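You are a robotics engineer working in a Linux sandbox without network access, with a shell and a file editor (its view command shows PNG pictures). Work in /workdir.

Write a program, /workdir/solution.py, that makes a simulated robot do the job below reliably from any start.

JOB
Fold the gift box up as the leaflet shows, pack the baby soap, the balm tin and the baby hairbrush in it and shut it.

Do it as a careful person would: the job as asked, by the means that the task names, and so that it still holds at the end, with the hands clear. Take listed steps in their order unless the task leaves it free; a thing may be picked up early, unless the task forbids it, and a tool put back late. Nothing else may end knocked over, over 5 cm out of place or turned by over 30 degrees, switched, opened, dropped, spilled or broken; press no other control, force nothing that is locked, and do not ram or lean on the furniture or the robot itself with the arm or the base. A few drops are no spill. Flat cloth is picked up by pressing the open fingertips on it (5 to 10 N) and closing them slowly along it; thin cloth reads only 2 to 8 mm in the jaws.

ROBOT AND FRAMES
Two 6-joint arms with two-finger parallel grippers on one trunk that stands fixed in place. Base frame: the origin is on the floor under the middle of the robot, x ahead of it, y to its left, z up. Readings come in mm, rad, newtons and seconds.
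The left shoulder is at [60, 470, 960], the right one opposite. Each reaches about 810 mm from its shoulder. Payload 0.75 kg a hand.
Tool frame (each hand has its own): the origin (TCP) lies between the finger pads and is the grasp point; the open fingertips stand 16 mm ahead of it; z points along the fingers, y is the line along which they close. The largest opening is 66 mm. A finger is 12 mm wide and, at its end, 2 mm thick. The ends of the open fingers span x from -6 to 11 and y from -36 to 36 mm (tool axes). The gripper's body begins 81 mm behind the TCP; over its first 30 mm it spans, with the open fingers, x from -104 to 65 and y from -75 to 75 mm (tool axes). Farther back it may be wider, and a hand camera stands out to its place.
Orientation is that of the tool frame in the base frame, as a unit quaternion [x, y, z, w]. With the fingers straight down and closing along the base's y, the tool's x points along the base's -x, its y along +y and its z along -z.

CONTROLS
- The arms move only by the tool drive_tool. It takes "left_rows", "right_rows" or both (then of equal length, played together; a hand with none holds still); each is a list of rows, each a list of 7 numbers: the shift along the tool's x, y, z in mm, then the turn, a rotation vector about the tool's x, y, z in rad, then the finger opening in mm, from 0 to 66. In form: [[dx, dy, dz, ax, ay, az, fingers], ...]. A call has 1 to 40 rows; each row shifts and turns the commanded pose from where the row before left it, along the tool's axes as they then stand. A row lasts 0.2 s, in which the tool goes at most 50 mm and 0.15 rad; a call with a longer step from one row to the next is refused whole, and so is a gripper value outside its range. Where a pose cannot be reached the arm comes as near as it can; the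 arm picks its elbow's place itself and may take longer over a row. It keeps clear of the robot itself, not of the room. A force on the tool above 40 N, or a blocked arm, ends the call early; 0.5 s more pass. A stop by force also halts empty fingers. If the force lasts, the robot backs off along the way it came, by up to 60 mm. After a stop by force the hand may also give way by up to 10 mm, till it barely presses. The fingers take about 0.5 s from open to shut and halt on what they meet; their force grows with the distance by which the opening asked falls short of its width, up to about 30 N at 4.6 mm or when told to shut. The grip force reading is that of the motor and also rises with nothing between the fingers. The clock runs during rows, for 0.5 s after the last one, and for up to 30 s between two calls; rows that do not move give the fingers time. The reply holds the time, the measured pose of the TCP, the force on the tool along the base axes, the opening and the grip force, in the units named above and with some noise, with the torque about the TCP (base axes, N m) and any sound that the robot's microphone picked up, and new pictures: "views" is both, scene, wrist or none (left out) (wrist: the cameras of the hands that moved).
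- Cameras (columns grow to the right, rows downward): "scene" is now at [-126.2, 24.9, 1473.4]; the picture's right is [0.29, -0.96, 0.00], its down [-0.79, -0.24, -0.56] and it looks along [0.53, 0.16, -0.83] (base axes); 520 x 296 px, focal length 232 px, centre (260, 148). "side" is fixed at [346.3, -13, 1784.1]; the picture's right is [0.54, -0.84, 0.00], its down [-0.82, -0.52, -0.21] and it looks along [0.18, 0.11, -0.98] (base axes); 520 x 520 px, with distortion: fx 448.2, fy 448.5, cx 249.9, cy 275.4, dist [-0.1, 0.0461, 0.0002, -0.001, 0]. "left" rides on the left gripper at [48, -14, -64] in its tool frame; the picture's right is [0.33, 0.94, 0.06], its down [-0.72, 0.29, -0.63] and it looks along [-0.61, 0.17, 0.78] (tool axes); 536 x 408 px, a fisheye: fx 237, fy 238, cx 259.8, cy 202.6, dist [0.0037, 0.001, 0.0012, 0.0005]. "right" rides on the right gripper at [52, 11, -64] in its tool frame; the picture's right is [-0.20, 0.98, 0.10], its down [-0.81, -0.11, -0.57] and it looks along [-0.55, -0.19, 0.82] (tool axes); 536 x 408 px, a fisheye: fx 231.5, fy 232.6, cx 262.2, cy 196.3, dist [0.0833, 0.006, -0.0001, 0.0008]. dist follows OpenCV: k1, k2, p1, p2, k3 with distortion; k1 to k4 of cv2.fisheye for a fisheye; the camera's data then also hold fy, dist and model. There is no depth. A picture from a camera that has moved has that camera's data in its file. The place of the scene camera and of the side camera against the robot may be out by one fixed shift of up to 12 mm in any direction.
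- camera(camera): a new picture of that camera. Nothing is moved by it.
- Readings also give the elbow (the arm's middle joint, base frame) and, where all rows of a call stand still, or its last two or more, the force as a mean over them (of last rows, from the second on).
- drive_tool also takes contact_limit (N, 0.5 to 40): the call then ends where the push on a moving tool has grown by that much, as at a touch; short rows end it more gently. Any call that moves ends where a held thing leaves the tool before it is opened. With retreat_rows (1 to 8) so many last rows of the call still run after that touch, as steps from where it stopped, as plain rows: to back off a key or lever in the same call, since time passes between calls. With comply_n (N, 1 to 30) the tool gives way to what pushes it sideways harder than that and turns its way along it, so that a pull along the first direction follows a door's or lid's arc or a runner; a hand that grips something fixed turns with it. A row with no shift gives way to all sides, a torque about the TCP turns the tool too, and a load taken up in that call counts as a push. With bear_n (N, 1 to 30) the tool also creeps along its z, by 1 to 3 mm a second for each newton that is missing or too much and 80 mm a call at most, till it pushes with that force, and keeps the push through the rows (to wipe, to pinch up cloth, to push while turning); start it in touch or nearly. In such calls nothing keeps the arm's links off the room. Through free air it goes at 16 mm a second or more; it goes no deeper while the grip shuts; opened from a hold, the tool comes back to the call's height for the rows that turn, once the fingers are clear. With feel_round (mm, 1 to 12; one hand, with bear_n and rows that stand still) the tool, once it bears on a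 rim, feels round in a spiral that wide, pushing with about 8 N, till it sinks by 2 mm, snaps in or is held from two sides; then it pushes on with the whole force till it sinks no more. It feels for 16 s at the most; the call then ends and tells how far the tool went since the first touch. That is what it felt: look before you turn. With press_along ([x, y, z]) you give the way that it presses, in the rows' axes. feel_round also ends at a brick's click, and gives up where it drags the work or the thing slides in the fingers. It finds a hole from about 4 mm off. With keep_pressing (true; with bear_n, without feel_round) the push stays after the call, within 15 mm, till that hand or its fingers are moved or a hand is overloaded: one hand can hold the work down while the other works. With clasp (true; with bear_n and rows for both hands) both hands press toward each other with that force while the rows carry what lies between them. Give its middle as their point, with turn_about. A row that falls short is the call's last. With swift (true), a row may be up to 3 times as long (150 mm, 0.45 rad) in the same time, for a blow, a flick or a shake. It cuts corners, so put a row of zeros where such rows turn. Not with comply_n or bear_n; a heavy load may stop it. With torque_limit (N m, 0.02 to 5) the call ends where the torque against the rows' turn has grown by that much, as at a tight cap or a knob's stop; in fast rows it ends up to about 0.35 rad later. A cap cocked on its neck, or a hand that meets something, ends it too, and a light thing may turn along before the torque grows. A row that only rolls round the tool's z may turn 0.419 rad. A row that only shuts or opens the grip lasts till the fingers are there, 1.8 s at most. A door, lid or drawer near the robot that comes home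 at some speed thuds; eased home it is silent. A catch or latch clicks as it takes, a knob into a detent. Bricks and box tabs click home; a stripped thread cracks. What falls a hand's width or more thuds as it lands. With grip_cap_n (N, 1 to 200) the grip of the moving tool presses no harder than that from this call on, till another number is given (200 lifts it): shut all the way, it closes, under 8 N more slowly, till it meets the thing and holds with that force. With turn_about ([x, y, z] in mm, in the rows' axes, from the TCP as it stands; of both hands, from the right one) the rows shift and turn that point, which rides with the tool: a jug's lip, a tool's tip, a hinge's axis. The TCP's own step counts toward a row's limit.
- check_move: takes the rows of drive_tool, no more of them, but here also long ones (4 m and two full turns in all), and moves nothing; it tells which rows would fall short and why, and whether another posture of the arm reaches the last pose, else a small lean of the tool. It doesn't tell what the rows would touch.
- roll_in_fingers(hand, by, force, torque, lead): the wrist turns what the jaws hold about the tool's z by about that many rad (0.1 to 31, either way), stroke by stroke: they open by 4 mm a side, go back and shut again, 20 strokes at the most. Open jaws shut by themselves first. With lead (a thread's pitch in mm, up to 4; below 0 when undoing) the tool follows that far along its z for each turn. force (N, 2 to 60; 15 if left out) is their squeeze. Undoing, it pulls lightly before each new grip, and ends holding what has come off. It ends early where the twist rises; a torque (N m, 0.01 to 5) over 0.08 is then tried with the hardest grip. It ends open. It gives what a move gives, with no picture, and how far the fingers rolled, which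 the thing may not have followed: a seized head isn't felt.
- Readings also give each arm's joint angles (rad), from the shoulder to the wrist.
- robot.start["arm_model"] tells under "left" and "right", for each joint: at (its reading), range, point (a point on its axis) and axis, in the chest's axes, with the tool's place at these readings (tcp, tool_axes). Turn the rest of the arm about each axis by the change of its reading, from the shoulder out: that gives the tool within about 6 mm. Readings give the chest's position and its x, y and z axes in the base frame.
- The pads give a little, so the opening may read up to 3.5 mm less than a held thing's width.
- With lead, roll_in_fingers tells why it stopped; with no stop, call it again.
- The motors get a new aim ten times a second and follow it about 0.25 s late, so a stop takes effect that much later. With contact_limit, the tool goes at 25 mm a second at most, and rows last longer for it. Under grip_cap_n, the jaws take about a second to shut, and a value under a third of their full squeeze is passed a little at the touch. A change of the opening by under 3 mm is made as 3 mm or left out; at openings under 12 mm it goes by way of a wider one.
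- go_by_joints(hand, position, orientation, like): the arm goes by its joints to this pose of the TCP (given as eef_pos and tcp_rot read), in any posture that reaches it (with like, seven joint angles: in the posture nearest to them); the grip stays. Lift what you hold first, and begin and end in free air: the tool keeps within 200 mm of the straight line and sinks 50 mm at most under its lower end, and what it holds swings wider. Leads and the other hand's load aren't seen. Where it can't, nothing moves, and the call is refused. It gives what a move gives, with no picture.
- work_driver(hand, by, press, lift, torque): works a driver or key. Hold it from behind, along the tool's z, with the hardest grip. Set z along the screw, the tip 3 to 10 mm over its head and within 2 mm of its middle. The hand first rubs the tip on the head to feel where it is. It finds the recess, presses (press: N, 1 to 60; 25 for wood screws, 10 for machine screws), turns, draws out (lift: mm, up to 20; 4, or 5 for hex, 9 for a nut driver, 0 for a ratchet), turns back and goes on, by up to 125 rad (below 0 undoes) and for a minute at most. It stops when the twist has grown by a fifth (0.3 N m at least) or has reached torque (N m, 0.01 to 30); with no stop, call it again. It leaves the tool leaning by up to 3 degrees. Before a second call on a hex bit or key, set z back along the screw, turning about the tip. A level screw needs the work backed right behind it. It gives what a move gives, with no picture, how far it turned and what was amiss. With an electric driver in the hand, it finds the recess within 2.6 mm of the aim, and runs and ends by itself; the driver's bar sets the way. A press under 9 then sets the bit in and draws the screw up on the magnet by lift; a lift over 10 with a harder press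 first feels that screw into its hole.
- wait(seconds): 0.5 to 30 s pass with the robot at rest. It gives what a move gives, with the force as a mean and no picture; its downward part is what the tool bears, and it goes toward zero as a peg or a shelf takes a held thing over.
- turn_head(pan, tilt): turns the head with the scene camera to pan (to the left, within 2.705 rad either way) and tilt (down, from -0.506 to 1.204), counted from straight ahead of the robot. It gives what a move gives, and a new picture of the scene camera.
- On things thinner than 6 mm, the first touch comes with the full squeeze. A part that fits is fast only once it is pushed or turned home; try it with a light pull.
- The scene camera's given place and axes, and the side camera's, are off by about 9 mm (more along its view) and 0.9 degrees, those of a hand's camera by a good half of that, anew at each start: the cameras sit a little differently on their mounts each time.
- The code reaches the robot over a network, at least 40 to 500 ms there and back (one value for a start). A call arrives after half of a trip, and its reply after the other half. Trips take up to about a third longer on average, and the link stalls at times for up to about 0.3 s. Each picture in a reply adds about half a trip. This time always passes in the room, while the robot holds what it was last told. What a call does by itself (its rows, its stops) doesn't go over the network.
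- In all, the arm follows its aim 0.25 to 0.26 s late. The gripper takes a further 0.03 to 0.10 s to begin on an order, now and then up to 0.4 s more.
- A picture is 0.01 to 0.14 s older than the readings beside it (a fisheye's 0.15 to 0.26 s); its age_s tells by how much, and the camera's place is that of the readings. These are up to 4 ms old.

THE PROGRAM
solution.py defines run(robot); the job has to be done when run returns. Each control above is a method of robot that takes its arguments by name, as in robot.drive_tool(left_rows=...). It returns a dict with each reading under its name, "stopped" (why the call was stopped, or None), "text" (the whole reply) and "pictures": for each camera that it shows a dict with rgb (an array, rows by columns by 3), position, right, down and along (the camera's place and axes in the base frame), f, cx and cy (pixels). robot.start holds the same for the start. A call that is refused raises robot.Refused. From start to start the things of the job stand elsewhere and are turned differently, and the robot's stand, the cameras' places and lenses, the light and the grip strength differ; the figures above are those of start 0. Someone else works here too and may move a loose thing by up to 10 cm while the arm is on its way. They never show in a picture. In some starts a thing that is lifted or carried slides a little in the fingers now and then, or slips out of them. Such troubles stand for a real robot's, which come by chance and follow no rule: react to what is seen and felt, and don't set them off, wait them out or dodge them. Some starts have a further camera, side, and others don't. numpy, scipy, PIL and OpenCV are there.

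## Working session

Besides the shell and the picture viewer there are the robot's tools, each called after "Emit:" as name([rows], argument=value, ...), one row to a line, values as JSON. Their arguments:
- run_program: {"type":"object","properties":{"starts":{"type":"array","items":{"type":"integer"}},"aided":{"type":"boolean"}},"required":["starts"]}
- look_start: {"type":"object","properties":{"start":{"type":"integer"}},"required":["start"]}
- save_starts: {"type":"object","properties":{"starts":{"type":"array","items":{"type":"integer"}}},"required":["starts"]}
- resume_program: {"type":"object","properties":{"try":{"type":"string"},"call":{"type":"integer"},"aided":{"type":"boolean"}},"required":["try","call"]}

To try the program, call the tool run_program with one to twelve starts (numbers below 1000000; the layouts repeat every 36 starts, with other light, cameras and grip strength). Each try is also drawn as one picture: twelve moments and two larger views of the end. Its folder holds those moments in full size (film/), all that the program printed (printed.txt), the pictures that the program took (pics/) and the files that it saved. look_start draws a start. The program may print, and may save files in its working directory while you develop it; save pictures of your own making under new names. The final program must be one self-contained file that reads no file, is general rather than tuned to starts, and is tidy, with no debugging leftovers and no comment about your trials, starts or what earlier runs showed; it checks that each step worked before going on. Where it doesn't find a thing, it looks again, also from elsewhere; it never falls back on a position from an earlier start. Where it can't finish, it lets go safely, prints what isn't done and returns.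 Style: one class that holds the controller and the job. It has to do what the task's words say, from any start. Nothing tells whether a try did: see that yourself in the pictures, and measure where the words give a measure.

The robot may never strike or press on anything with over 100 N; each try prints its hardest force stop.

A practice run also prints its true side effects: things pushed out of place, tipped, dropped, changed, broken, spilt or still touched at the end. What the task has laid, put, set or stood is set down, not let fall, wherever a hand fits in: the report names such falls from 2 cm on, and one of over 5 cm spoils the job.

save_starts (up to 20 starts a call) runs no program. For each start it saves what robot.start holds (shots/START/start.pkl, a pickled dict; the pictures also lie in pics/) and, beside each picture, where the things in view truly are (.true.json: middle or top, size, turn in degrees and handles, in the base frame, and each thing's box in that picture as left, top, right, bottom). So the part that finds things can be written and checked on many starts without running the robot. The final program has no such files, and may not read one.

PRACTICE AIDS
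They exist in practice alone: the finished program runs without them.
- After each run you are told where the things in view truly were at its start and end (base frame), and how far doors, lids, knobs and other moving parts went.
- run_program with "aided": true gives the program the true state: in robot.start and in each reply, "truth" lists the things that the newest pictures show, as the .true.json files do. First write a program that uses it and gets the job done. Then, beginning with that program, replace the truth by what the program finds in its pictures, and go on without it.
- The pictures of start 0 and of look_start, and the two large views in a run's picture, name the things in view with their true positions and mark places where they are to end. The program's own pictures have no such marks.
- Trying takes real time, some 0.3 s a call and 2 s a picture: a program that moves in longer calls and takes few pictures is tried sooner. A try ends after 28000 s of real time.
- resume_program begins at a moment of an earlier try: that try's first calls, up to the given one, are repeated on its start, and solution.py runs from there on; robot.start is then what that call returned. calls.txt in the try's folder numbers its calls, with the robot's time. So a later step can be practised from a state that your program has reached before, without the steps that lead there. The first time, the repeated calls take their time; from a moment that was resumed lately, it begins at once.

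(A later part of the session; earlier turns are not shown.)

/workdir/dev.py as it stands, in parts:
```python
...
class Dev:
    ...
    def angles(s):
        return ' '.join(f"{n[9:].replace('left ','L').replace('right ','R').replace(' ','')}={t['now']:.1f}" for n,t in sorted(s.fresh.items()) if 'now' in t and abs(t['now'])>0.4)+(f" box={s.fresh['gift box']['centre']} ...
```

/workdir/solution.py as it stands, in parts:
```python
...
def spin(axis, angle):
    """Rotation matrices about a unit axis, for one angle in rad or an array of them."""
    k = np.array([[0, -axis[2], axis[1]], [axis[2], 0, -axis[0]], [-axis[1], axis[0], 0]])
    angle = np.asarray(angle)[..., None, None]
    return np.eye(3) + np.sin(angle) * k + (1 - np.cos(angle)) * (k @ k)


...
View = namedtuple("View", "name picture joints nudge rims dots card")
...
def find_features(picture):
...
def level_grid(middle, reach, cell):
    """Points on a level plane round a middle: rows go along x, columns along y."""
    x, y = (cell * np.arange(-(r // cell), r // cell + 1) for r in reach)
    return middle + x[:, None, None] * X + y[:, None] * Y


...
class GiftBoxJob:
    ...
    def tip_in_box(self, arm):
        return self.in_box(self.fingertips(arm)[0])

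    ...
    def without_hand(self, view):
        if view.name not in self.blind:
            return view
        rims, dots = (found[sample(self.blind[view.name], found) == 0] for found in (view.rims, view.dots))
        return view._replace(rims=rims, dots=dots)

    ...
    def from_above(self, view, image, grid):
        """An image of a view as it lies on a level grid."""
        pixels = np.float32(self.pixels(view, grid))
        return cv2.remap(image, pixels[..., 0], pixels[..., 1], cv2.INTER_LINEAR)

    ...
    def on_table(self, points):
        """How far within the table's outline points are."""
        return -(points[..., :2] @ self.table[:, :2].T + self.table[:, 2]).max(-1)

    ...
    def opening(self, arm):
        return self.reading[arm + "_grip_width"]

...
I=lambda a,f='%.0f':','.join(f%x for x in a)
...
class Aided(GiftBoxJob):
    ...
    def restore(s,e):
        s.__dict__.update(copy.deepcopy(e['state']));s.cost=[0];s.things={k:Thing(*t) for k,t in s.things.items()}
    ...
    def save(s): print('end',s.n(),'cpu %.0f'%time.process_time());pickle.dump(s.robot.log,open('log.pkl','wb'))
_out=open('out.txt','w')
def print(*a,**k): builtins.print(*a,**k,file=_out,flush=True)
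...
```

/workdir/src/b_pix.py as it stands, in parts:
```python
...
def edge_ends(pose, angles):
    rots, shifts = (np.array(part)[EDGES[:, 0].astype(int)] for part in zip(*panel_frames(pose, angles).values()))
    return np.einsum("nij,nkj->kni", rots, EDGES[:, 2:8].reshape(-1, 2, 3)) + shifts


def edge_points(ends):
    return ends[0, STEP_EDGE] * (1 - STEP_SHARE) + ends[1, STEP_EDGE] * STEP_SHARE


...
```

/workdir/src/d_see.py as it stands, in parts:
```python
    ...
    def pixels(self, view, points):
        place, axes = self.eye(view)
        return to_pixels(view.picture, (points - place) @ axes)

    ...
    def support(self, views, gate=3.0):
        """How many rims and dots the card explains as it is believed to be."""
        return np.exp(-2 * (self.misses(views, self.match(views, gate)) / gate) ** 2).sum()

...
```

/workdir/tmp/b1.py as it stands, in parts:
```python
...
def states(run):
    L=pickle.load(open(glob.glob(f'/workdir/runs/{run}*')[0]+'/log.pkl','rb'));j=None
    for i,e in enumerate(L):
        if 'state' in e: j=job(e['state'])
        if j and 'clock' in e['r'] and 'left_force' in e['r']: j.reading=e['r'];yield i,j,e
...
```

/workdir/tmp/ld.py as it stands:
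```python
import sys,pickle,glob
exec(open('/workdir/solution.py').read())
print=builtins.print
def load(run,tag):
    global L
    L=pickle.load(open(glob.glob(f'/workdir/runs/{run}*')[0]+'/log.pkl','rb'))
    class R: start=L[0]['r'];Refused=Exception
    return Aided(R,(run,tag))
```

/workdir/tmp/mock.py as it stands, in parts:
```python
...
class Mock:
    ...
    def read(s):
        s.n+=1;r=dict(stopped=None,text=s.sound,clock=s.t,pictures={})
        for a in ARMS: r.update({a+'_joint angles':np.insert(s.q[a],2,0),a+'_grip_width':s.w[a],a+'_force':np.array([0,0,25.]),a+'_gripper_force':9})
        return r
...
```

```bash
cd /workdir && cat src/d_see.py
```

```text
    # ---- Fitting the box and the arms to pictures

    def snap(self, name):
        self.reading = self.robot.wait(seconds=0.5)
        return self.view_of(name, self.robot.camera(camera=name)["pictures"][name])

    def view_of(self, name, picture):
        joints = self.joints(name) if name in ARMS else None
        if name not in self.bracket:
            tcp, rot = forward(name, joints)[:2] if name in ARMS else (WORK_PLACE - TIP, np.eye(3))
            axes, self.lens[name] = camera_axes(picture), {key: value for key, value in picture.items() if key != "rgb"}
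            self.bracket[name] = (tcp + rot @ TIP - picture["position"]) @ axes, rot.T @ axes
        return self.without_hand(View(name, picture, joints, np.zeros(6), *find_features(picture)))

    def without_hand(self, view):
        if view.name not in self.blind:
            return view
        rims, dots = (found[sample(self.blind[view.name], found) == 0] for found in (view.rims, view.dots))
        return view._replace(rims=rims, dots=dots)

    def eye(self, view):
        """The true place and axes of the camera that took a view."""
        pivot, rot = self.fingertips(view.name, view.joints) if view.name in ARMS else (WORK_PLACE, np.eye(3))
        (ahead, turned), error = self.bracket[view.name], self.mount[view.name] + view.nudge
        axes = rot @ turned @ Rotation.from_rotvec(error[3:]).as_matrix()
        return pivot - axes @ (ahead + error[:3]), axes

    def pixels(self, view, points):
        place, axes = self.eye(view)
        return to_pixels(view.picture, (points - place) @ axes)

    def find_fingers(self, arm, views):
        """What is dark in all of a hand's views is the hand, and tells where the camera sits against the fingers."""
        light = np.percentile([view.picture["rgb"].max(2) for view in views], 80, axis=0)
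        light = cv2.GaussianBlur(light, (0, 0), 0.7)
        dark = cv2.morphologyEx(np.uint8(light < 62), cv2.MORPH_OPEN, disc(3))
        rims, picture, (ahead, axes) = find_rims(dark, light), views[0].picture, self.bracket[arm]
        self.blind[arm] = cv2.dilate(cv2.morphologyEx(dark, cv2.MORPH_CLOSE, disc(31)), disc(13))
        for gate in (50, 35, 20, 10, 6, 4, 4):
            points, normals = finger_outline(picture, TIP - axes @ (ahead + self.mount[arm][:3]), axes)

            def seen(shift):
                return to_pixels(picture, (points - TIP) @ axes + ahead + shift)

            tree = cKDTree(rims * [1, 1, 2 * gate, 2 * gate])
            gap, near = tree.query(np.c_[seen(self.mount[arm][:3]), 2 * gate * normals])
            self.mount[arm][:3] = least_squares(
                lambda shift: np.r_[((seen(shift) - rims[near, :2]) * normals).sum(1)[gap < gate], shift / 10],
                self.mount[arm][:3], loss="cauchy", f_scale=gate / 5).x
        return (gap < gate).mean()

    def match(self, views, gate):
        ends = edge_ends(self.pose, self.angles)
        return [match_card(view, *self.eye(view), ends, gate) for view in views]

    def misses(self, views, matches):
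        ends = edge_ends(self.pose, self.angles)
        return np.concatenate([off_edges(view, *self.eye(view), ends[:, edges], rays)
                               for view, (rays, edges) in zip(views, matches)])

    def support(self, views, gate=3.0):
        """How many rims and dots the card explains as it is believed to be."""
        return np.exp(-2 * (self.misses(views, self.match(views, gate)) / gate) ** 2).sum()

    def fit(self, views, unknowns, gates):
        """Gauss-Newton steps with narrowing gates. An unknown is its holder and key, its expected value and its spread."""
        count = len(unknowns)
        unknowns = unknowns + [(view.nudge, k, 0, NUDGE[k]) for view in views for k in range(6)]
        for gate in gates:
            matches = self.match(views, gate)
            misses, slopes = self.misses(views, matches), []
            for together in [[unknown] for unknown in unknowns[:count]] + [unknowns[count + k::6] for k in range(6)]:
                for holder, key, _, spread in together:
                    holder[key] += spread / 1000
                slopes.append(1000 * (self.misses(views, matches) - misses))
                for holder, key, _, spread in together:
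                    holder[key] -= spread / 1000
            slopes, cuts = np.array(slopes).T, np.cumsum([len(rays) for rays, _ in matches])[:-1]
            slopes = np.hstack([slopes[:, :count], block_diag(*np.split(slopes[:, count:], cuts))])
            weighted = slopes.T / ((gate / 3) ** 2 + misses ** 2)
            strain = np.array([(holder[key] - expected) / spread for holder, key, expected, spread in unknowns])
            doubt = np.linalg.inv(weighted @ slopes + np.eye(len(unknowns)))
            for (holder, key, _, spread), step in zip(unknowns, doubt @ (weighted @ misses + strain)):
                holder[key] -= spread * step
        return np.sqrt(np.diag(doubt))[:count] * [unknown[3] for unknown in unknowns[:count]]

    def pose_unknowns(self, spread, height=0.01):
        return [(self.pose, k, self.pose[k], s) for k, s in enumerate((spread, spread, height, spread / 200))]

    def arm_unknowns(self):
        unknowns = [(self.mount["scene"], k, 0, s) for k, s in enumerate((15, 15, 15, 0.015, 0.015, 0.015))]
        for arm in ARMS:
            unknowns += [(self.offsets[arm], k, 0, np.radians(s)) for k, s in enumerate((1, 0.6, 0.6, 3, 3, 4))]
            unknowns += [(self.shift[arm], k, 0, s) for k, s in enumerate((12, 4, 3))]
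            unknowns += [(self.mount[arm], k, 0, 0.008) for k in (3, 4, 5)]
        return unknowns

    # ---- Finding things on the table

    def from_above(self, view, image, grid):
        """An image of a view as it lies on a level grid."""
        pixels = np.float32(self.pixels(view, grid))
        return cv2.remap(image, pixels[..., 0], pixels[..., 1], cv2.INTER_LINEAR)

    def find_box(self, view, *guesses):
        """Search the table for the box's outline as the head sees it, folded as believed or as one of the guesses."""
        middle, found = np.array([450, 150, self.pose[2]]), []
        grid = level_grid(middle, (420, 780), 4)
        card = self.from_above(view, view.card, grid)
        for yaw, guess in product(np.radians(np.arange(-80, 81, 5)), ({}, *guesses)):
            if not guesses or abs(yaw - self.pose[3]) < 0.4:
                cover, _ = draw_card(view.picture, *self.eye(view), edge_ends([*middle, yaw], self.angles | guess))
                shape = self.from_above(view, np.float32(cover), grid)
                _, score, _, at = cv2.minMaxLoc(cv2.filter2D(card, -1, shape, borderType=cv2.BORDER_CONSTANT))
                found.append((score, shape.sum(), self.angles | guess, *grid[at[::-1]][:2], yaw))
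        score, area, self.angles, *self.pose[[0, 1, 3]] = max(found, key=lambda f: f[0])
        self.fit([view], self.pose_unknowns(30), (8, 5, 3, 2, 2))
        return score / area

    def find_table(self, view):
        """The near and side edges of the table: round the box and round the largest stretch that shows no edges."""
        light = np.log(np.float32(view.picture["rgb"]) + 20)
        edges = np.linalg.norm(cv2.GaussianBlur(light, (0, 0), 1) - cv2.GaussianBlur(light, (0, 0), 2), axis=2)
        grid = level_grid(np.array([400, 0, self.pose[2]]), (180, 620), 4)
        calm = np.uint8(self.from_above(view, cv2.GaussianBlur(edges, (0, 0), 1.2) + (view.card >= 0), grid) < 0.026)
        _, parts = cv2.connectedComponents(cv2.erode(calm, disc(11), borderValue=0))
        largest = np.bincount(parts[(parts > 0) & (abs(grid[..., 1]) < 400)]).argmax()
        card = edge_ends(self.pose, self.angles)[0]
        points = np.vstack([grid[cv2.dilate(np.uint8(parts == largest), disc(19)) > 0], card - 15 * unit(card - self.pose[:3])])
        sides = ConvexHull(points[:, :2]).equations
        self.table = sides[sides[:, 0] < 0.35]

    def on_table(self, points):
        """How far within the table's outline points are."""
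        return -(points[..., :2] @ self.table[:, :2].T + self.table[:, 2]).max(-1)

    def find_leaflet(self, view):
        """Where the leaflet stands, from the two large green drawings that are side by side at its foot."""
        place, axes = self.eye(view)
        cover, _ = draw_card(view.picture, place, axes, edge_ends(self.pose, self.angles))
        count, parts = cv2.connectedComponents(np.uint8((view.card > 0) & (cv2.dilate(cover, disc(7)) == 0)))
        rays = [to_rays(view.picture, np.argwhere(parts == k)[:, ::-1]) @ axes.T for k in range(1, count)]
        patches = [place + r * (self.pose[2] - place[2]) / r[:, 2:] for r in rays]
        patches = sorted((p for p in patches if np.linalg.norm(p[0] - self.pose[:3]) < 800), key=len)[-2:]
        if len(patches) == 2:
            middle, across = (patches[0].mean(0) + patches[1].mean(0)) / 2, patches[0].mean(0) - patches[1].mean(0)
            back = unit(np.cross(Z, across) * (np.cross(Z, across) @ (middle - place)))
            foot = middle + back * (((np.vstack(patches) - middle) @ back).min() - 12)
            grid = product((0, 40), np.linspace(-1.1, 1.1, 22), np.linspace(0, 270, 13))
            self.leaflet = foot + np.array(list(grid)) @ [back, across, Z + 0.1 * back]

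    def cues(self, view, name, grid, cell):
        """On a level grid: the tints against the table, what is light on the card, and the edges of both."""
        free = np.ones_like(view.card, np.uint8)
        for points in [self.leaflet] + [outline_of(thing) for other, thing in self.things.items() if other != name]:
            if len(points):
                cv2.fillConvexPoly(free, cv2.convexHull(np.int32(self.pixels(view, points) + 0.5)), 0)
        if view.name in self.blind:
            free &= cv2.erode(self.blind[view.name], disc(13)) == 0
        cover, _ = draw_card(view.picture, *self.eye(view), edge_ends(self.pose, self.angles))
        red, green, _ = cv2.split(cv2.morphologyEx(np.float32(view.picture["rgb"]), cv2.MORPH_CLOSE, disc(3)))
        light = cv2.GaussianBlur(np.clip((red - 0.55 * green - 6) / 18, 0, 1), (0, 0), 1)
        image, light, table, card = (np.float32(np.atleast_3d(self.from_above(view, layer, grid))) for layer in (
            tints(view.picture["rgb"]), light, cv2.erode(free & (light > 0.2), disc(7)), cv2.erode(free & cover, disc(3))))
        table[self.on_table(grid) < -50] = 0
        calm = table * (1.001 - card) * (1.01 - image[..., 3:])
        ground, share = (cv2.GaussianBlur(part, (0, 0), 40 / cell) + part.mean((0, 1)) / 50 for part in (image * calm, calm))
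        field = np.where(card, edge_field(light, 0.015 * cell), table * edge_field(image[..., :3], 0.004 * cell))
        return (image - ground / (share[..., None] + 1e-6)) * table, light * card, field

    def sightings(self, view, name, middle, reach, cell, headings):
        """The places that look most like a thing in colour and outline, as (likeness, thing), best first."""
        grid, place = level_grid(np.r_[middle[:2], self.pose[2] + SIZES[name][2] - 1], reach, cell), self.eye(view)[0]
        image, light, field = self.cues(view, name, grid, cell)
        lightness, shape = (0.4, 0.6) if view.name in ARMS else (1, 0.5)      # a hand sees sharper, but casts shadows
        weights = np.float32([lightness, 4, 2, 0.35])
        scores, slant = [], (middle - place) / (place[2] - middle[2])
        for drawn, near in (draw_thing(name, heading, slant, cell) for heading in headings):
            body = np.clip(2 * drawn[..., 3:] - 1, 0, 1)
            colour = np.maximum(likeness(image * weights, drawn * weights, near), likeness(light, body, near) - 0.2)
            scores.append((1 - shape) * colour + shape * outline_match(field, body))
        scores = np.array(scores)
        best = scores.max(0) * np.interp(self.on_table(grid), (-30, -20, 8, 16), (0, 0.7, 0.7, 1))
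        peaks = sorted(map(tuple, np.argwhere((best == cv2.dilate(best, disc(15))) & (best > 0.25))), key=lambda at: -best[at])
        return [(best[at], Thing(grid[at] - SIZES[name][2] / 2 * Z, headings[scores[:, at[0], at[1]].argmax()], np.array(SIZES[name])))
                for at in peaks[:5]]

    # ---- Looking

    def head_view(self):
        self.park_both()
        return self.snap("scene")

    def in_sight(self, arm, directions):
        """Whether directions in a tool's axes are in its camera's picture, clear of the open fingers."""
        (ahead, axes), lens = self.bracket[arm], self.lens[arm]
        eye, off = TIP - axes @ (ahead + self.mount[arm][:3]), to_pixels(lens, directions @ axes) - [lens["cx"], lens["cy"]]
        at = eye + directions * (12 - eye[0]) / np.minimum(directions[..., :1], -0.001)
        clear = (at[..., 2] > 14) | (abs(at[..., 1]) < np.interp(at[..., 2], (-55, 10), (0, 24)))
        return clear & (abs(off[..., 1]) < 182) & (np.linalg.norm(off, axis=-1) < 240)

    def outlooks(self, arm, eyes, points, weights=None):
        """Options for holding an open hand's camera at one of these (cost, place), by how many points it sees."""
        options = []
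        for own, eye in eyes:
            shares = np.average(self.in_sight(arm, unit(points - eye) @ ANY_TURNS), 1, weights)
            options += [(own + cost / 2 + 20 * (1 - share), [Way(eye + rot @ EYE_TO_TIP, rot, 66.0)], None)
                        for rot, cost, share in zip(ANY_TURNS, ANY_COSTS, shares) if share > 0.3]
        return self.rate(arm, options, self.standing())

    def hand_view(self, eye, points, weights=None):
        """A picture of points from about this place, by whichever hand suits."""
        eyes = [(np.hypot(x, y) / 12, np.add(eye, (x, y, 0))) for x, y in product((-90, -45, 0, 45), (-70, 0, 70))]
        best = [(cost + 2 * self.parked(arm), arm, option[1][0])
                for arm in ARMS for cost, option, _ in self.outlooks(arm, eyes, points, weights)[:1]]
        if not best:
            raise Setback("no hand can look there")
        _, arm, way = min(best)
        self.park(OTHER[arm])
        self.reach(arm, way)
        return self.snap(arm)

    def calibrate(self, count, heights):
        """Look at the flat box in unlike postures, to learn how the arms and cameras differ from their readings."""
        views = [self.head_view()]
        self.find_box(views[0])
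        before, outline = self.pose.copy(), edge_ends(np.zeros(4), self.angles)[0]
        eyes = self.in_box(np.array(list(product((300, 390, 480), range(-150, 351, 100), self.pose[2] + np.array(heights)))))
        eyes = [(np.hypot(eye[0], eye[1] - 60) / 80, eye) for eye in eyes]
        for arm in ARMS:
            costs, _, postures = zip(*self.outlooks(arm, eyes, outline[::6]))
            costs, postures, apart, own = np.array(costs), np.vstack(postures), 3.0, []
            for _ in range(count):
                q = postures[np.argmax(apart - costs / 6)]
                apart = np.minimum(apart, np.linalg.norm((postures - q) * [3, 3, 2, 1, 1.5, 0.7], axis=1))
                self.forget_lag(arm, np.r_[18:24])
                self.travel(arm, q, 66.0)
                self.learn_lag(arm)
                own.append(self.snap(arm))
            self.park(arm)
            self.find_fingers(arm, own)
            views += map(self.without_hand, own)
        self.find_box(self.head_view())
        if np.linalg.norm(self.pose - before) > 5:
            raise Setback("the box was moved")
        self.fit(views, self.pose_unknowns(30, 30) + self.arm_unknowns(), (80, 70, 60, 45, 30, 20, 12, 8, 5, 3, 3))
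        for arm in ARMS:
            if np.median([self.support([view]) for view in views if view.name == arm]) < 40:
                raise Setback("a hand's pictures do not fit the box")

    def scan(self, views, guesses):
        """Set some hinges to the one of these guesses that explains the views best."""
        def merit(guess):
            self.angles.update(guess)
            return self.support(views, 4) - 0.03 * sum(abs(guess[name] - before[name]) for name in guess)

        before = dict(self.angles)
        self.angles.update(max(guesses, key=merit))

    def look(self, *moved):
        """Find the box, and measure its pose and its hinges, of which the named ones may be anywhere."""
        head, before = self.head_view(), self.pose.copy()
        self.find_box(head, *ROUGH_GUESSES.get(moved[:1], ()))
        poses = [before] + [self.pose.copy()] * bool(np.linalg.norm((self.pose - before) * [1, 1, 1, 200]) > 8)
        self.pose, name = poses[-1].copy(), moved[0] if moved else "left side"
        rot, shift = panel_frames(np.zeros(4), self.angles)[PANELS[name].parent]
        out, along = unit(PANELS[name].hinge), abs(PANELS[name].axis)
        crease = shift + rot @ (PANELS[name].hinge + along * np.r_[np.mean(PANELS[name].outline, 0), 0])
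        points = edge_points(edge_ends(np.zeros(4), self.angles))[::14]
        weights = np.exp(-(np.linalg.norm(points - crease - 30 * out, axis=1) / 120) ** 2) + 0.05
        above = np.r_[crease[:2], 195 + max(0, points[:, 2].max() - 80)]
        self.measure([head] + [self.hand_view(above + by, points, weights) for by in (-80 * out, 25 * out - 60 * along)], poses, moved)
        self.find_things(head)
        self.check_contents()

    def measure(self, views, poses, moved):
        before, found = self.angles, []
        for self.pose in poses:
            self.angles = dict(before)
            self.fit(views, self.pose_unknowns(8), (20, 12, 7, 4))
            for name in moved + moved[:-1]:
                self.scan(views, GUESSES[name])
            free = {hinge for name in moved for hinge in GUESSES[name][0]}
            hinges = [(self.angles, name, self.angles[name], 5 if name in free else 2.5) for name in free | set(self.standing())]
            self.fit(views, self.pose_unknowns(4) + hinges, (8, 6, 4, 3, 2))
            found.append((self.support(views), self.pose, self.angles))
        _, self.pose, self.angles = max(found, key=lambda f: f[0])
```

View /workdir/runs/102_start144/film.png

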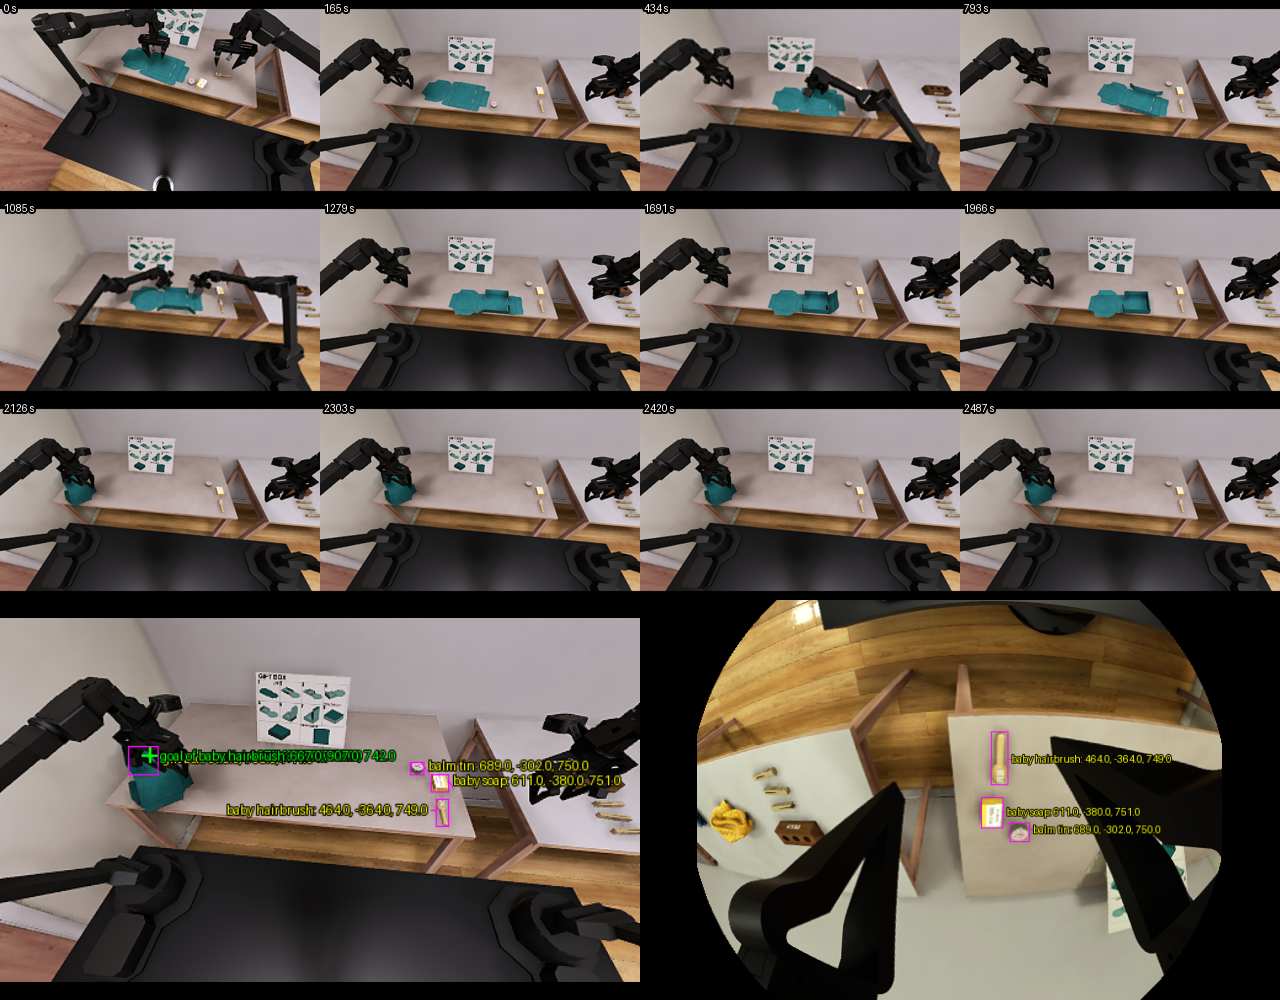

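```bash
cd /workdir && export OMP_NUM_THREADS=1 && cat tmp/lg.py && python tmp/lg.py 102_start144 893 912 left; ls runs/102_start144/pics | tail -40 | head -20
```

```text
import pickle,glob,sys
L=pickle.load(open(glob.glob(f'/workdir/runs/{sys.argv[1]}*')[0]+'/log.pkl','rb'))
I=lambda a,f='%.0f':','.join(f%x for x in a)
for i in range(int(sys.argv[2]),min(len(L),int(sys.argv[3])+1)):
    r=L[i]['r']
    if 'clock' in r: print(i,L[i]['tag'][:5],r['clock'],*[f"{a[0]}({I(r[a+'_eef_pos'])}) F({I(r[a+'_force'])}) w{r[a+'_grip_width']} g{r[a+'_gripper_force']}" for a in sys.argv[4:] or ('left','right')],r['stopped'] or '')
893 drive 2064.4 l(506,122,871) F(-5,3,-0) w66.0 g0.1 
894 wait 2065.4 l(506,122,871) F(-3,4,-1) w66.0 g0.0 
896 drive 2070.1 l(347,200,827) F(1,-2,-1) w66.0 g0.1 
897 drive 2071.6 l(341,201,760) F(-0,0,1) w66.0 g0.1 
898 drive 2072.8 l(342,200,762) F(2,-1,-2) w66.0 g0.1 
899 drive 2075.6 l(334,206,743) F(0,0,1) w66.0 g0.0 
900 drive 2078.3 l(326,216,734) F(0,0,-0) w39.0 g0.2 
901 drive 2082.3 l(309,204,745) F(2,-1,-2) w63.8 g0.1 
902 drive 2084.7 l(310,204,814) F(0,0,-3) w63.8 g0.1 
903 drive 2087.9 l(263,418,1082) F(1,0,-3) w63.8 g0.0 
904 wait 2088.9 l(263,418,1082) F(-0,-0,-2) w63.8 g0.1 
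906 drive 2093.7 l(484,774,878) F(-4,-3,-1) w63.8 g0.1 
907 wait 2094.8 l(484,774,878) F(-4,-2,-0) w63.8 g0.0 
909 drive 2101.2 l(584,740,866) F(6,3,-0) w63.8 g0.1 
910 wait 2102.3 l(584,740,866) F(6,4,-0) w63.8 g0.1 
912 drive 2107.5 l(429,748,819) F(3,2,-1) w63.8 g0.1 
859_right.json
859_right.png
875_scene.json
875_scene.png
878_left.json
878_left.png
881_left.json
881_left.png
896_scene.json
896_scene.png
899_left.json
899_left.png
902_left.json
902_left.png
918_scene.json
918_scene.png
921_left.json
921_left.png
924_left.json
924_left.png
```

```bash
cd /workdir && export OMP_NUM_THREADS=1 && cat > tmp/c8.py <<'E'
import pickle,glob,sys
sys.path.insert(0,'/workdir')
exec(open('/workdir/solution.py').read().replace("_out=open('out.txt','w')","_out=sys.stdout"))
for d in sorted(glob.glob(f'/workdir/runs/{sys.argv[1]}*')):
    L=pickle.load(open(d+'/log.pkl','rb'))
    class R: start=L[0]['r'];Refused=Exception
    j=Aided(R)
    M=[e for e in L if e.get('mark')=='look']
    o=[]
    for e in M[:1]+M[5::6]:
        j.restore(e)
        P=j.pose[:3]+np.array([[-80,-60,0],[-62,243,0]])@spin(Z,j.pose[3]).T
        o.append(f"{e['call']}:({I(j.pose[[0,1,3]]*[1,1,57.3])}) {I(j.on_table(P))}")
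    print(d[-3:],*o)
E
python tmp/c8.py 102; python - <<'E'
from PIL import Image
a=[Image.open(f'/workdir/runs/102_start144/pics/{n}.png') for n in ('896_scene','902_left')]
im=Image.new('RGB',(1040+536,592));im.paste(a[0].resize((1040,592),Image.LANCZOS),(0,0));im.paste(a[1],(1040,0));im.save('/workdir/tmp/v.png')
E
```

```text
144 226:(491,-84,-14) 16,93 341:(489,-83,-15) 13,96 485:(494,-40,-0) 31,32 627:(462,-41,-0) -1,-1 788:(462,-36,1) 0,-8 911:(734,755,71) -131,-207
146 233:(399,-61,-1) 123,198 342:(383,-60,-3) 105,194 482:(413,-54,1) 140,205 627:(415,-51,2) 143,203 790:(415,-50,4) 144,196 912:(400,-4,16) 150,140 1035:(400,-23,1) 132,198 1165:(404,-23,1) 135,205 1352:(404,-19,-1) 135,214
148 238:(420,-1,-14) 23,43 350:(416,-3,-16) 17,46 485:(420,-2,-16) 21,50 627:(426,5,-13) 27,44 791:(419,7,-11) 23,28 918:(430,-0,-13) 33,48 1051:(431,0,-14) 32,54
149 190:(398,-90,17) 34,107 306:(390,-91,17) 26,100 442:(399,-84,17) 39,110 570:(391,-84,17) 33,104 731:(389,-87,18) 29,96 851:(460,-60,30) 109,121 981:(463,-62,29) 110,128 1144:(476,-99,30) 98,118
150 226:(442,-50,-3) 106,34 342:(436,-52,-4) 100,31 476:(444,-47,-3) 107,36 611:(444,-39,-3) 105,31 769:(424,-34,-1) 88,2 899:(433,-40,-1) 97,15 1029:(435,-37,-2) 98,19
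155 252:(408,15,5) 120,143 365:(405,20,4) 117,142 509:(417,27,5) 130,151 672:(421,44,5) 135,157 798:(411,39,8) 128,132 924:(425,30,7) 140,152 1098:(426,31,8) 142,150
157 216:(451,-15,-0) 71,36 321:(427,-0,-14) 30,64 455:(427,-2,-14) 29,66 600:(430,-3,-15) 31,74 744:(463,-98,0) 85,60 899:(462,-99,1) 84,58 1027:(469,-103,0) 92,67 1149:(446,-43,-1) 66,38
159 262:(416,17,3) 122,142 382:(416,15,3) 122,141 524:(428,10,4) 135,149 656:(437,13,4) 144,156 813:(428,13,6) 137,140 943:(432,9,7) 141,141 1084:(434,11,5) 142,148 1226:(436,11,6) 144,148 1329:(393,153,-59) 96,373 1398:(393,152,-59) 96,374
164 271:(417,24,-0) 145,133 389:(397,32,1) 126,109 532:(417,33,1) 147,125 681:(425,42,2) 157,121 834:(411,33,7) 147,105 959:(414,29,7) 150,111 1119:(415,26,7) 150,113
169 208:(417,23,-3) 81,127 330:(403,32,2) 72,93 466:(420,28,3) 91,106 615:(433,35,3) 103,120 770:(408,32,8) 83,75 892:(414,28,8) 89,81 1028:(417,29,7) 92,86
172 234:(400,21,1) 127,178 349:(390,23,1) 117,168 489:(398,25,2) 126,173 634:(402,32,2) 131,176 786:(401,35,5) 132,164 910:(402,19,0) 128,183 1039:(406,19,-1) 130,193
175 265:(401,23,-1) 117,173 385:(348,52,-6) 63,143 521:(410,40,-1) 127,185 666:(422,48,-2) 139,202 822:(416,46,1) 135,185 948:(425,45,0) 144,195 1092:(426,49,-0) 145,198
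```

View /workdir/tmp/v.png

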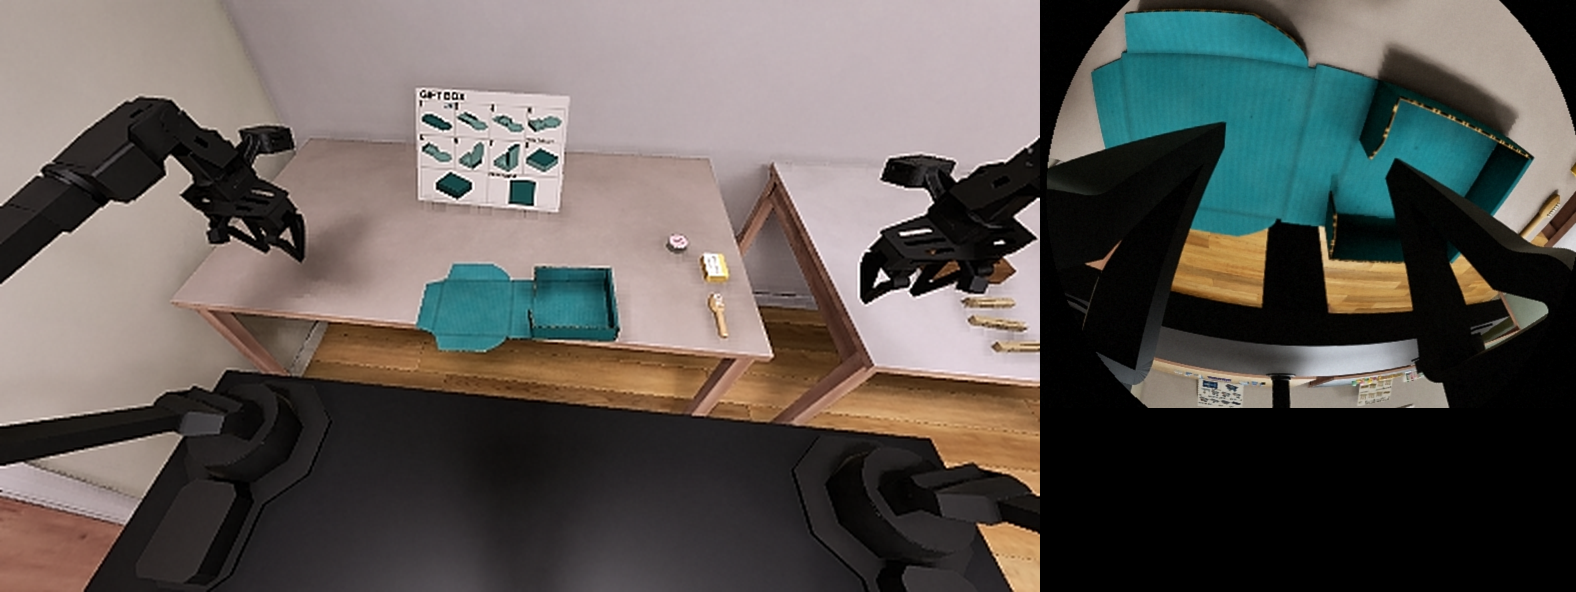

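```bash
cd /workdir && export OMP_NUM_THREADS=1 && cat > tmp/h.py <<'E'
import pickle,glob,sys
exec(open('/workdir/solution.py').read().replace("_out=open('out.txt','w')","_out=sys.stdout"))
from PIL import Image
def load(run):
    L=pickle.load(open(glob.glob(f'/workdir/runs/{run}*')[0]+'/log.pkl','rb'))
    class R: start=L[0]['r'];Refused=Exception
    return L,Aided(R)
def at(L,j,call):
    e=[e for e in L if e.get('call')==call and 'state' in e][-1];j.restore(e);return e
def views_of(L,j,call):
    e=[e for e in L[:call+1] if 'views' in e][-1]
    return e,[j.without_hand(View(n,p,q,np.zeros(6),*find_features(p))) for n,p,q in e['views']]
E
cat > tmp/a1.py <<'E'
exec(open('/workdir/tmp/h.py').read())
L,j=load('102_start144');at(L,j,895);e,V=views_of(L,j,895)
print(j.pose,j.table)
heel=j.pose[:3]+spin(Z,j.pose[3])@[-61,243,0];print(j.on_table(heel))
g=level_grid(np.r_[heel[0],heel[1]-100,j.pose[2]-1.5],(150,400),1)
im=j.from_above(V[0],V[0].picture['rgb'],g).copy()
im[abs(j.on_table(g))<0.5]=[255,0,0];im[np.linalg.norm(g-heel,axis=-1)<4]=[255,255,0]
print(im.shape);Image.fromarray(im).save('/workdir/tmp/v.png')
for c in range(896,904):
    j.reading=L[c]['r'];print(c,j.tip_in_box('left'),j.opening('left'),[l for l in j.reading['text'].split('\n') if 'heard' in l])
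E
python tmp/a1.py
```

```text
[456.4  -38.68 740.83   0.07] [[   0.14    0.99 -627.7 ]
 [  -1.      0.    380.  ]
 [  -1.      0.03  385.72]
 [  -0.65    0.76  -89.46]
 [  -0.98    0.17  355.14]
 [  -0.97   -0.24  265.82]
 [  -0.89   -0.45  146.69]
 [  -0.45   -0.89 -228.97]
 [  -0.71   -0.71  -42.43]
 [  -0.04   -1.   -442.62]
 [   0.     -1.   -464.  ]
 [  -0.99    0.14  366.74]
 [  -0.99    0.13  370.2 ]
 [  -0.99    0.14  369.18]]
-21.619625050080572
(301, 801, 3)
896 [-91.74 241.58  72.11] 66.0 []
897 [-96.36 243.56   3.58] 66.0 []
898 [-94.6  242.64   6.3 ] 66.0 []
899 [-101.96  249.33  -12.48] 66.0 []
900 [-109.88  259.61  -21.67] 39.0 []
901 [-127.24  248.36  -10.59] 63.8 []
902 [-128.56  248.39   58.95] 63.8 []
903 [-161.59  458.02  327.96] 63.8 []
```

View /workdir/tmp/v.png

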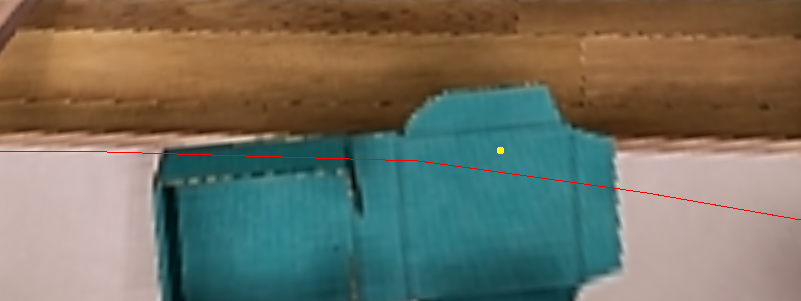

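```bash
cd /workdir && export OMP_NUM_THREADS=1 && cat src/b_pix.py | sed -n 1,175p
```

```text
# A picture with its own small error of pose and what was found in it: rims of dark things (pixel and outward
# normal), the dots on the card's cut edges, and for each pixel how much it speaks for card.
View = namedtuple("View", "name picture joints nudge rims dots card")


def to_pixels(picture, d):
    """Pixels of directions given in the camera's axes."""
    side = np.linalg.norm(d[..., :2], axis=-1, keepdims=True) + 1e-9
    if picture.get("model") == "fisheye":
        angle = np.arctan2(side, d[..., 2:])
        radius = angle * np.polyval([*picture["dist"][::-1], 1], np.minimum(angle, 1.6) ** 2)
    else:
        radius = side / np.maximum(d[..., 2:], 0.1 * side)
    return d[..., :2] * radius / side * [picture["f"], picture.get("fy", picture["f"])] + [picture["cx"], picture["cy"]]


def to_rays(picture, pixels):
    """Directions, in the camera's axes, of pixels."""
    flat = (pixels - [picture["cx"], picture["cy"]]) / [picture["f"], picture.get("fy", picture["f"])]
    angles = np.linspace(0, 1.46, 600)
    radii = (to_pixels(picture, np.c_[np.sin(angles), 0 * angles, np.cos(angles)])[:, 0] - picture["cx"]) / picture["f"]
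    angle = np.interp(np.linalg.norm(flat, axis=-1, keepdims=True), radii, angles)
    return np.concatenate([unit(flat) * np.sin(angle), np.cos(angle)], -1)


def camera_axes(picture):
    return Rotation.from_matrix(np.c_[picture["right"], picture["down"], picture["along"]]).as_matrix()


def sample(image, pixels, outside=0):
    return map_coordinates(image, [pixels[..., 1], pixels[..., 0]], order=0, cval=outside)


def disc(size):
    return cv2.getStructuringElement(cv2.MORPH_ELLIPSE, (size, size))


def find_rims(dark, light):
    """Where a mask ends against something lighter, to a fraction of a pixel, with the outward normals."""
    rims = [np.zeros((0, 4))]
    for contour in cv2.findContours(dark, cv2.RETR_LIST, cv2.CHAIN_APPROX_NONE)[0]:
        if len(contour) >= 30:
            points = contour[:, 0].astype(float)
            along = unit(np.roll(points, -4, 0) - np.roll(points, 4, 0))
            rims.append(np.c_[points, -along[:, 1], along[:, 0]][::3])
    rims, steps = np.vstack(rims), np.arange(-4, 5.1, 0.5)
    across = rims[:, None, :2] + steps[:, None] * rims[:, None, 2:]
    profile = map_coordinates(light, [across[..., 1], across[..., 0]], order=1)
    rise = np.maximum(profile[:, 2:] - profile[:, :-2], 0)
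    weight = np.maximum(rise - 0.6 * rise.max(1, keepdims=True), 0) + 1e-9
    offset = weight @ steps[1:-1] / weight.sum(1)
    rims[:, :2] += offset[:, None] * rims[:, 2:]
    return rims[(profile[:, -4:].min(1) > 1.5 * profile[:, :3].mean(1) + 28) & (abs(offset) < 3)]


def find_features(picture):
    rgb = cv2.GaussianBlur(picture["rgb"].astype(np.float32), (0, 0), 0.7)
    red, green, blue = np.moveaxis(rgb, 2, 0)
    close_up = picture.get("model") == "fisheye"
    plain = cv2.morphologyEx(red, cv2.MORPH_OPEN, disc(7 if close_up else 1))
    teal = (green - red) / (green + red + 20) > 0.17
    dark = teal | (plain < np.maximum(22, 0.38 * cv2.dilate(plain, disc(11))))
    dark = cv2.morphologyEx(dark.astype(np.uint8), cv2.MORPH_OPEN, disc(3))
    brown = cv2.morphologyEx(cv2.GaussianBlur(red - 0.35 * green, (0, 0), 0.8), cv2.MORPH_TOPHAT, disc(9))
    dots = (brown == cv2.dilate(brown, np.ones((1, 5)))) | (brown == cv2.dilate(brown, np.ones((5, 1))))
    dots &= (brown > np.maximum(12, 0.55 * cv2.dilate(brown, disc(5)))) & close_up
    dots &= cv2.morphologyEx(dark, cv2.MORPH_CLOSE, disc(11)) > 0
    dots &= (cv2.dilate(teal.astype(np.uint8), disc(25)) > 0) & (np.indices(red.shape).sum(0) % 2 == 0)
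    card = np.where(dark, np.where(teal, 1.0, 0.0), np.clip((25 - plain) / 30, -1, 0)).astype(np.float32)
    return find_rims(dark, plain), np.argwhere(dots)[:, ::-1].astype(float), card


def card_edges():
    """The edges of each panel's two faces and of its middle layer: panel, layer, both ends, and whether it is dotted."""
    edges = []
    for (index, (name, panel)), layer in product(enumerate(PANELS.items()), (-1, 1, 0)):
        for a, b in zip(panel.outline, np.roll(panel.outline, -1, 0)):
            dotted = not layer and abs(a[0] + b[0]) > 200 and abs(a[1] - b[1]) > abs(a[0] - b[0])
            edges.append((index, layer, *a, layer * CARD / 2, *b, layer * CARD / 2, dotted))
    return np.array(edges)


EDGES = card_edges()
EDGE_STEPS = np.ceil(np.linalg.norm(EDGES[:, 5:8] - EDGES[:, 2:5], axis=1) / 8).astype(int)
STEP_EDGE = np.repeat(np.arange(len(EDGES)), EDGE_STEPS)
STEP_SHARE = np.concatenate([np.arange(count) / count for count in EDGE_STEPS])[:, None]
LOOPS = np.split(np.arange(len(STEP_EDGE)), np.flatnonzero(np.diff(EDGES[STEP_EDGE, 1])) + 1)
NEXT_STEP = np.concatenate([np.roll(loop, -1) for loop in LOOPS])
TWIN_STEP = np.concatenate([LOOPS[i + (1, -1, 0)[i % 3]] for i in range(len(LOOPS))])      # on the other face


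def edge_ends(pose, angles):
    rots, shifts = (np.array(part)[EDGES[:, 0].astype(int)] for part in zip(*panel_frames(pose, angles).values()))
    return np.einsum("nij,nkj->kni", rots, EDGES[:, 2:8].reshape(-1, 2, 3)) + shifts


def edge_points(ends):
    return ends[0, STEP_EDGE] * (1 - STEP_SHARE) + ends[1, STEP_EDGE] * STEP_SHARE


def draw_card(picture, place, axes, ends):
    """The pixels that the card covers, and its edges as short pieces between pixels."""
    pixels = to_pixels(picture, (edge_points(ends) - place) @ axes)
    cover, fixed = np.zeros(picture["rgb"].shape[:2], np.uint8), np.round(16 * pixels).astype(np.int32)
    for loop in LOOPS:
        cv2.fillPoly(cover, [fixed[loop]], 1, shift=4)
    return cover, np.stack([pixels, pixels[NEXT_STEP]], 1)


def pair_up(points, normals, pieces, outward, gate):
    """For the points that lie within a gate of a piece that faces their way: their numbers and the pieces'."""
    if not len(points) or not len(pieces):
        return np.zeros(0, int), np.zeros(0, int)
    tree = cKDTree(np.c_[pieces.mean(1), (gate + 8) * outward])
    near = tree.query(np.c_[points, (gate + 8) * normals], range(1, min(4, len(pieces)) + 1))[1]
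    along, off = pieces[near, 1] - pieces[near, 0], points[:, None] - pieces[near, 0]
    off -= along * np.clip((off * along).sum(-1) / ((along ** 2).sum(-1) + 1e-9), 0, 1)[..., None]
    gap = np.hypot(np.linalg.norm(off, axis=-1), 1.5 * gate * np.linalg.norm(normals[:, None] - outward[near], axis=-1))
    kept = np.flatnonzero(gap.min(1) < gate)
    return kept, near[kept, gap[kept].argmin(1)]


def match_card(view, place, axes, ends, gate):
    """The rays of the rims and dots that lie near an edge of the card as it is believed to be, and those edges."""
    cover, pieces = draw_card(view.picture, place, axes, ends)
    outward = unit(pieces[:, 1] - pieces[:, 0]) @ [[0, 1], [-1, 0]]
    beside = pieces.mean(1) + np.array([1.5, 4, -1.5, -4])[:, None, None] * outward
    ahead, behind = sample(cover, beside, 1).reshape(2, 2, -1).any(1)
    outward[ahead] *= -1
    outer, dotted = np.flatnonzero((ahead != behind) & (EDGES[STEP_EDGE, 1] != 0)), np.flatnonzero(EDGES[STEP_EDGE, 8])
    outer = outer[((pieces[outer] - pieces[TWIN_STEP[outer]]).mean(1) * outward[outer]).sum(1) >= 0]
    rims, at_rims = pair_up(view.rims[:, :2], view.rims[:, 2:], pieces[outer], outward[outer], gate)
    dots, at_dots = pair_up(view.dots, 0 * view.dots, pieces[dotted], 0 * outward[dotted], gate)
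    rays = to_rays(view.picture, np.vstack([view.rims[rims, :2], view.dots[dots]]))
    return rays, STEP_EDGE[np.r_[outer[at_rims], dotted[at_dots]]]


def off_edges(view, place, axes, ends, rays):
    """By how many pixels rays pass the edges with these ends."""
    return view.picture["f"] * (unit(np.cross(ends[0] - place, ends[1] - place)) @ axes * rays).sum(1)


def finger_outline(picture, place, axes):
    """Points along the outline of the open fingers' ends, in the tool frame, and their outward normals in a picture."""
    points, normals = [], []
    for side in (1, -1):
        corners = np.array([(x + slope * back, side * (33 + y + flare * back), 16 - back) for (x, slope), (y, flare), back
                            in product(((-1.3, -0.349), (8.4, 0.209)), ((0, 0.08), (1.56, 0.416)), (0, 35))])
        seen = (corners - place) @ axes
        hull = corners[cv2.convexHull(np.float32(seen[:, :2] / seen[:, 2:]), returnPoints=False).ravel()]
        for a, b in zip(hull, np.roll(hull, -1, 0)):
            if max(a[2], b[2]) > 0:
                line = np.linspace(a, b, int(np.linalg.norm(b - a)) + 2)
                points.append((line[1:] + line[:-1]) / 2)
                normals.append(unit(np.diff(to_pixels(picture, (line - place) @ axes), axis=0)) @ [[0, -1], [1, 0]])
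    return np.vstack(points), np.vstack(normals)


NUDGE = (0.5, 0.5, 0.5, 0.002, 0.002, 0.002)
# How a hinge, or a chain of hinges, may stand after it was worked on.
CHAIN = ("front wall", "wall top", "inner wall")
ROLLED = dict.fromkeys(CHAIN, 90.0)
GUESSES = {name: [{name: angle} for angle in np.arange(-60.0 if "ear" in name else 0.0, 121, 2.5)] for name in PANELS}
GUESSES["front wall"] = [ROLLED] + [dict(zip(CHAIN, (front, share * bend, (1 - share) * bend))) for front, bend, share
                                    in product(np.arange(0.0, 77, 4), range(0, 161, 8), (0.05, 0.3, 0.55)) if bend > 150 * share - 8]
GUESSES["back wall"] = [{"back wall": back, "lid": lid} for back, lid in product(np.arange(0.0, 91, 2.5), np.arange(0.0, 97, 6))]
ROUGH_GUESSES = {
    ("front wall",): [ROLLED, dict(zip(CHAIN, (45.0, 1.0, 23.0))), dict(zip(CHAIN, (55.0, 40.0, 70.0)))],
    ("back wall",): [{"back wall": back, "lid": lid} for back, lid in
                     np.array([(12, 0), (25, 0), (38, 0), (50, 0), (50, 20), (50, 40), (65, 50), (80, 60), (85, 75), (89, 92.0)])],
}
```

```bash
cd /workdir && export OMP_NUM_THREADS=1 && cat >> tmp/h.py <<'E'
def overlay(j,V,name='/workdir/tmp/v.png',k=1.5):
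    ims=[]
    for v in V:
        im=cv2.resize(v.picture['rgb'],None,fx=k,fy=k,interpolation=cv2.INTER_CUBIC)
        P=edge_points(edge_ends(j.pose,j.angles)).reshape(-1,3)
        for p in j.pixels(v,P): cv2.circle(im,tuple(np.int32(np.clip((p+.5)*k,-5,3000)).tolist()),0,(255,0,0))
        ims.append(im)
    H=max(i.shape[0] for i in ims)
    Image.fromarray(np.hstack([np.pad(i,((0,H-i.shape[0]),(0,0),(0,0))) for i in ims])).save(name)
E
cat > tmp/a2.py <<'E'
exec(open('/workdir/tmp/h.py').read())
L,j=load('102_start159');at(L,j,362);e,V=views_of(L,j,362)
overlay(j,V[1:])
for a in range(-40,120,10):
    j.angles['right front ear']=a;print(a,[round(j.support([v],4)) for v in V])
E
python tmp/a2.py
```

```text
-40 [108, 278, 250]
-30 [109, 281, 249]
-20 [109, 288, 250]
-10 [108, 278, 247]
0 [108, 273, 247]
10 [107, 269, 250]
20 [107, 267, 250]
30 [106, 269, 250]
40 [106, 272, 250]
50 [106, 276, 250]
60 [106, 277, 250]
70 [106, 277, 250]
80 [106, 278, 250]
90 [106, 278, 250]
100 [106, 278, 271]
110 [106, 284, 252]
```

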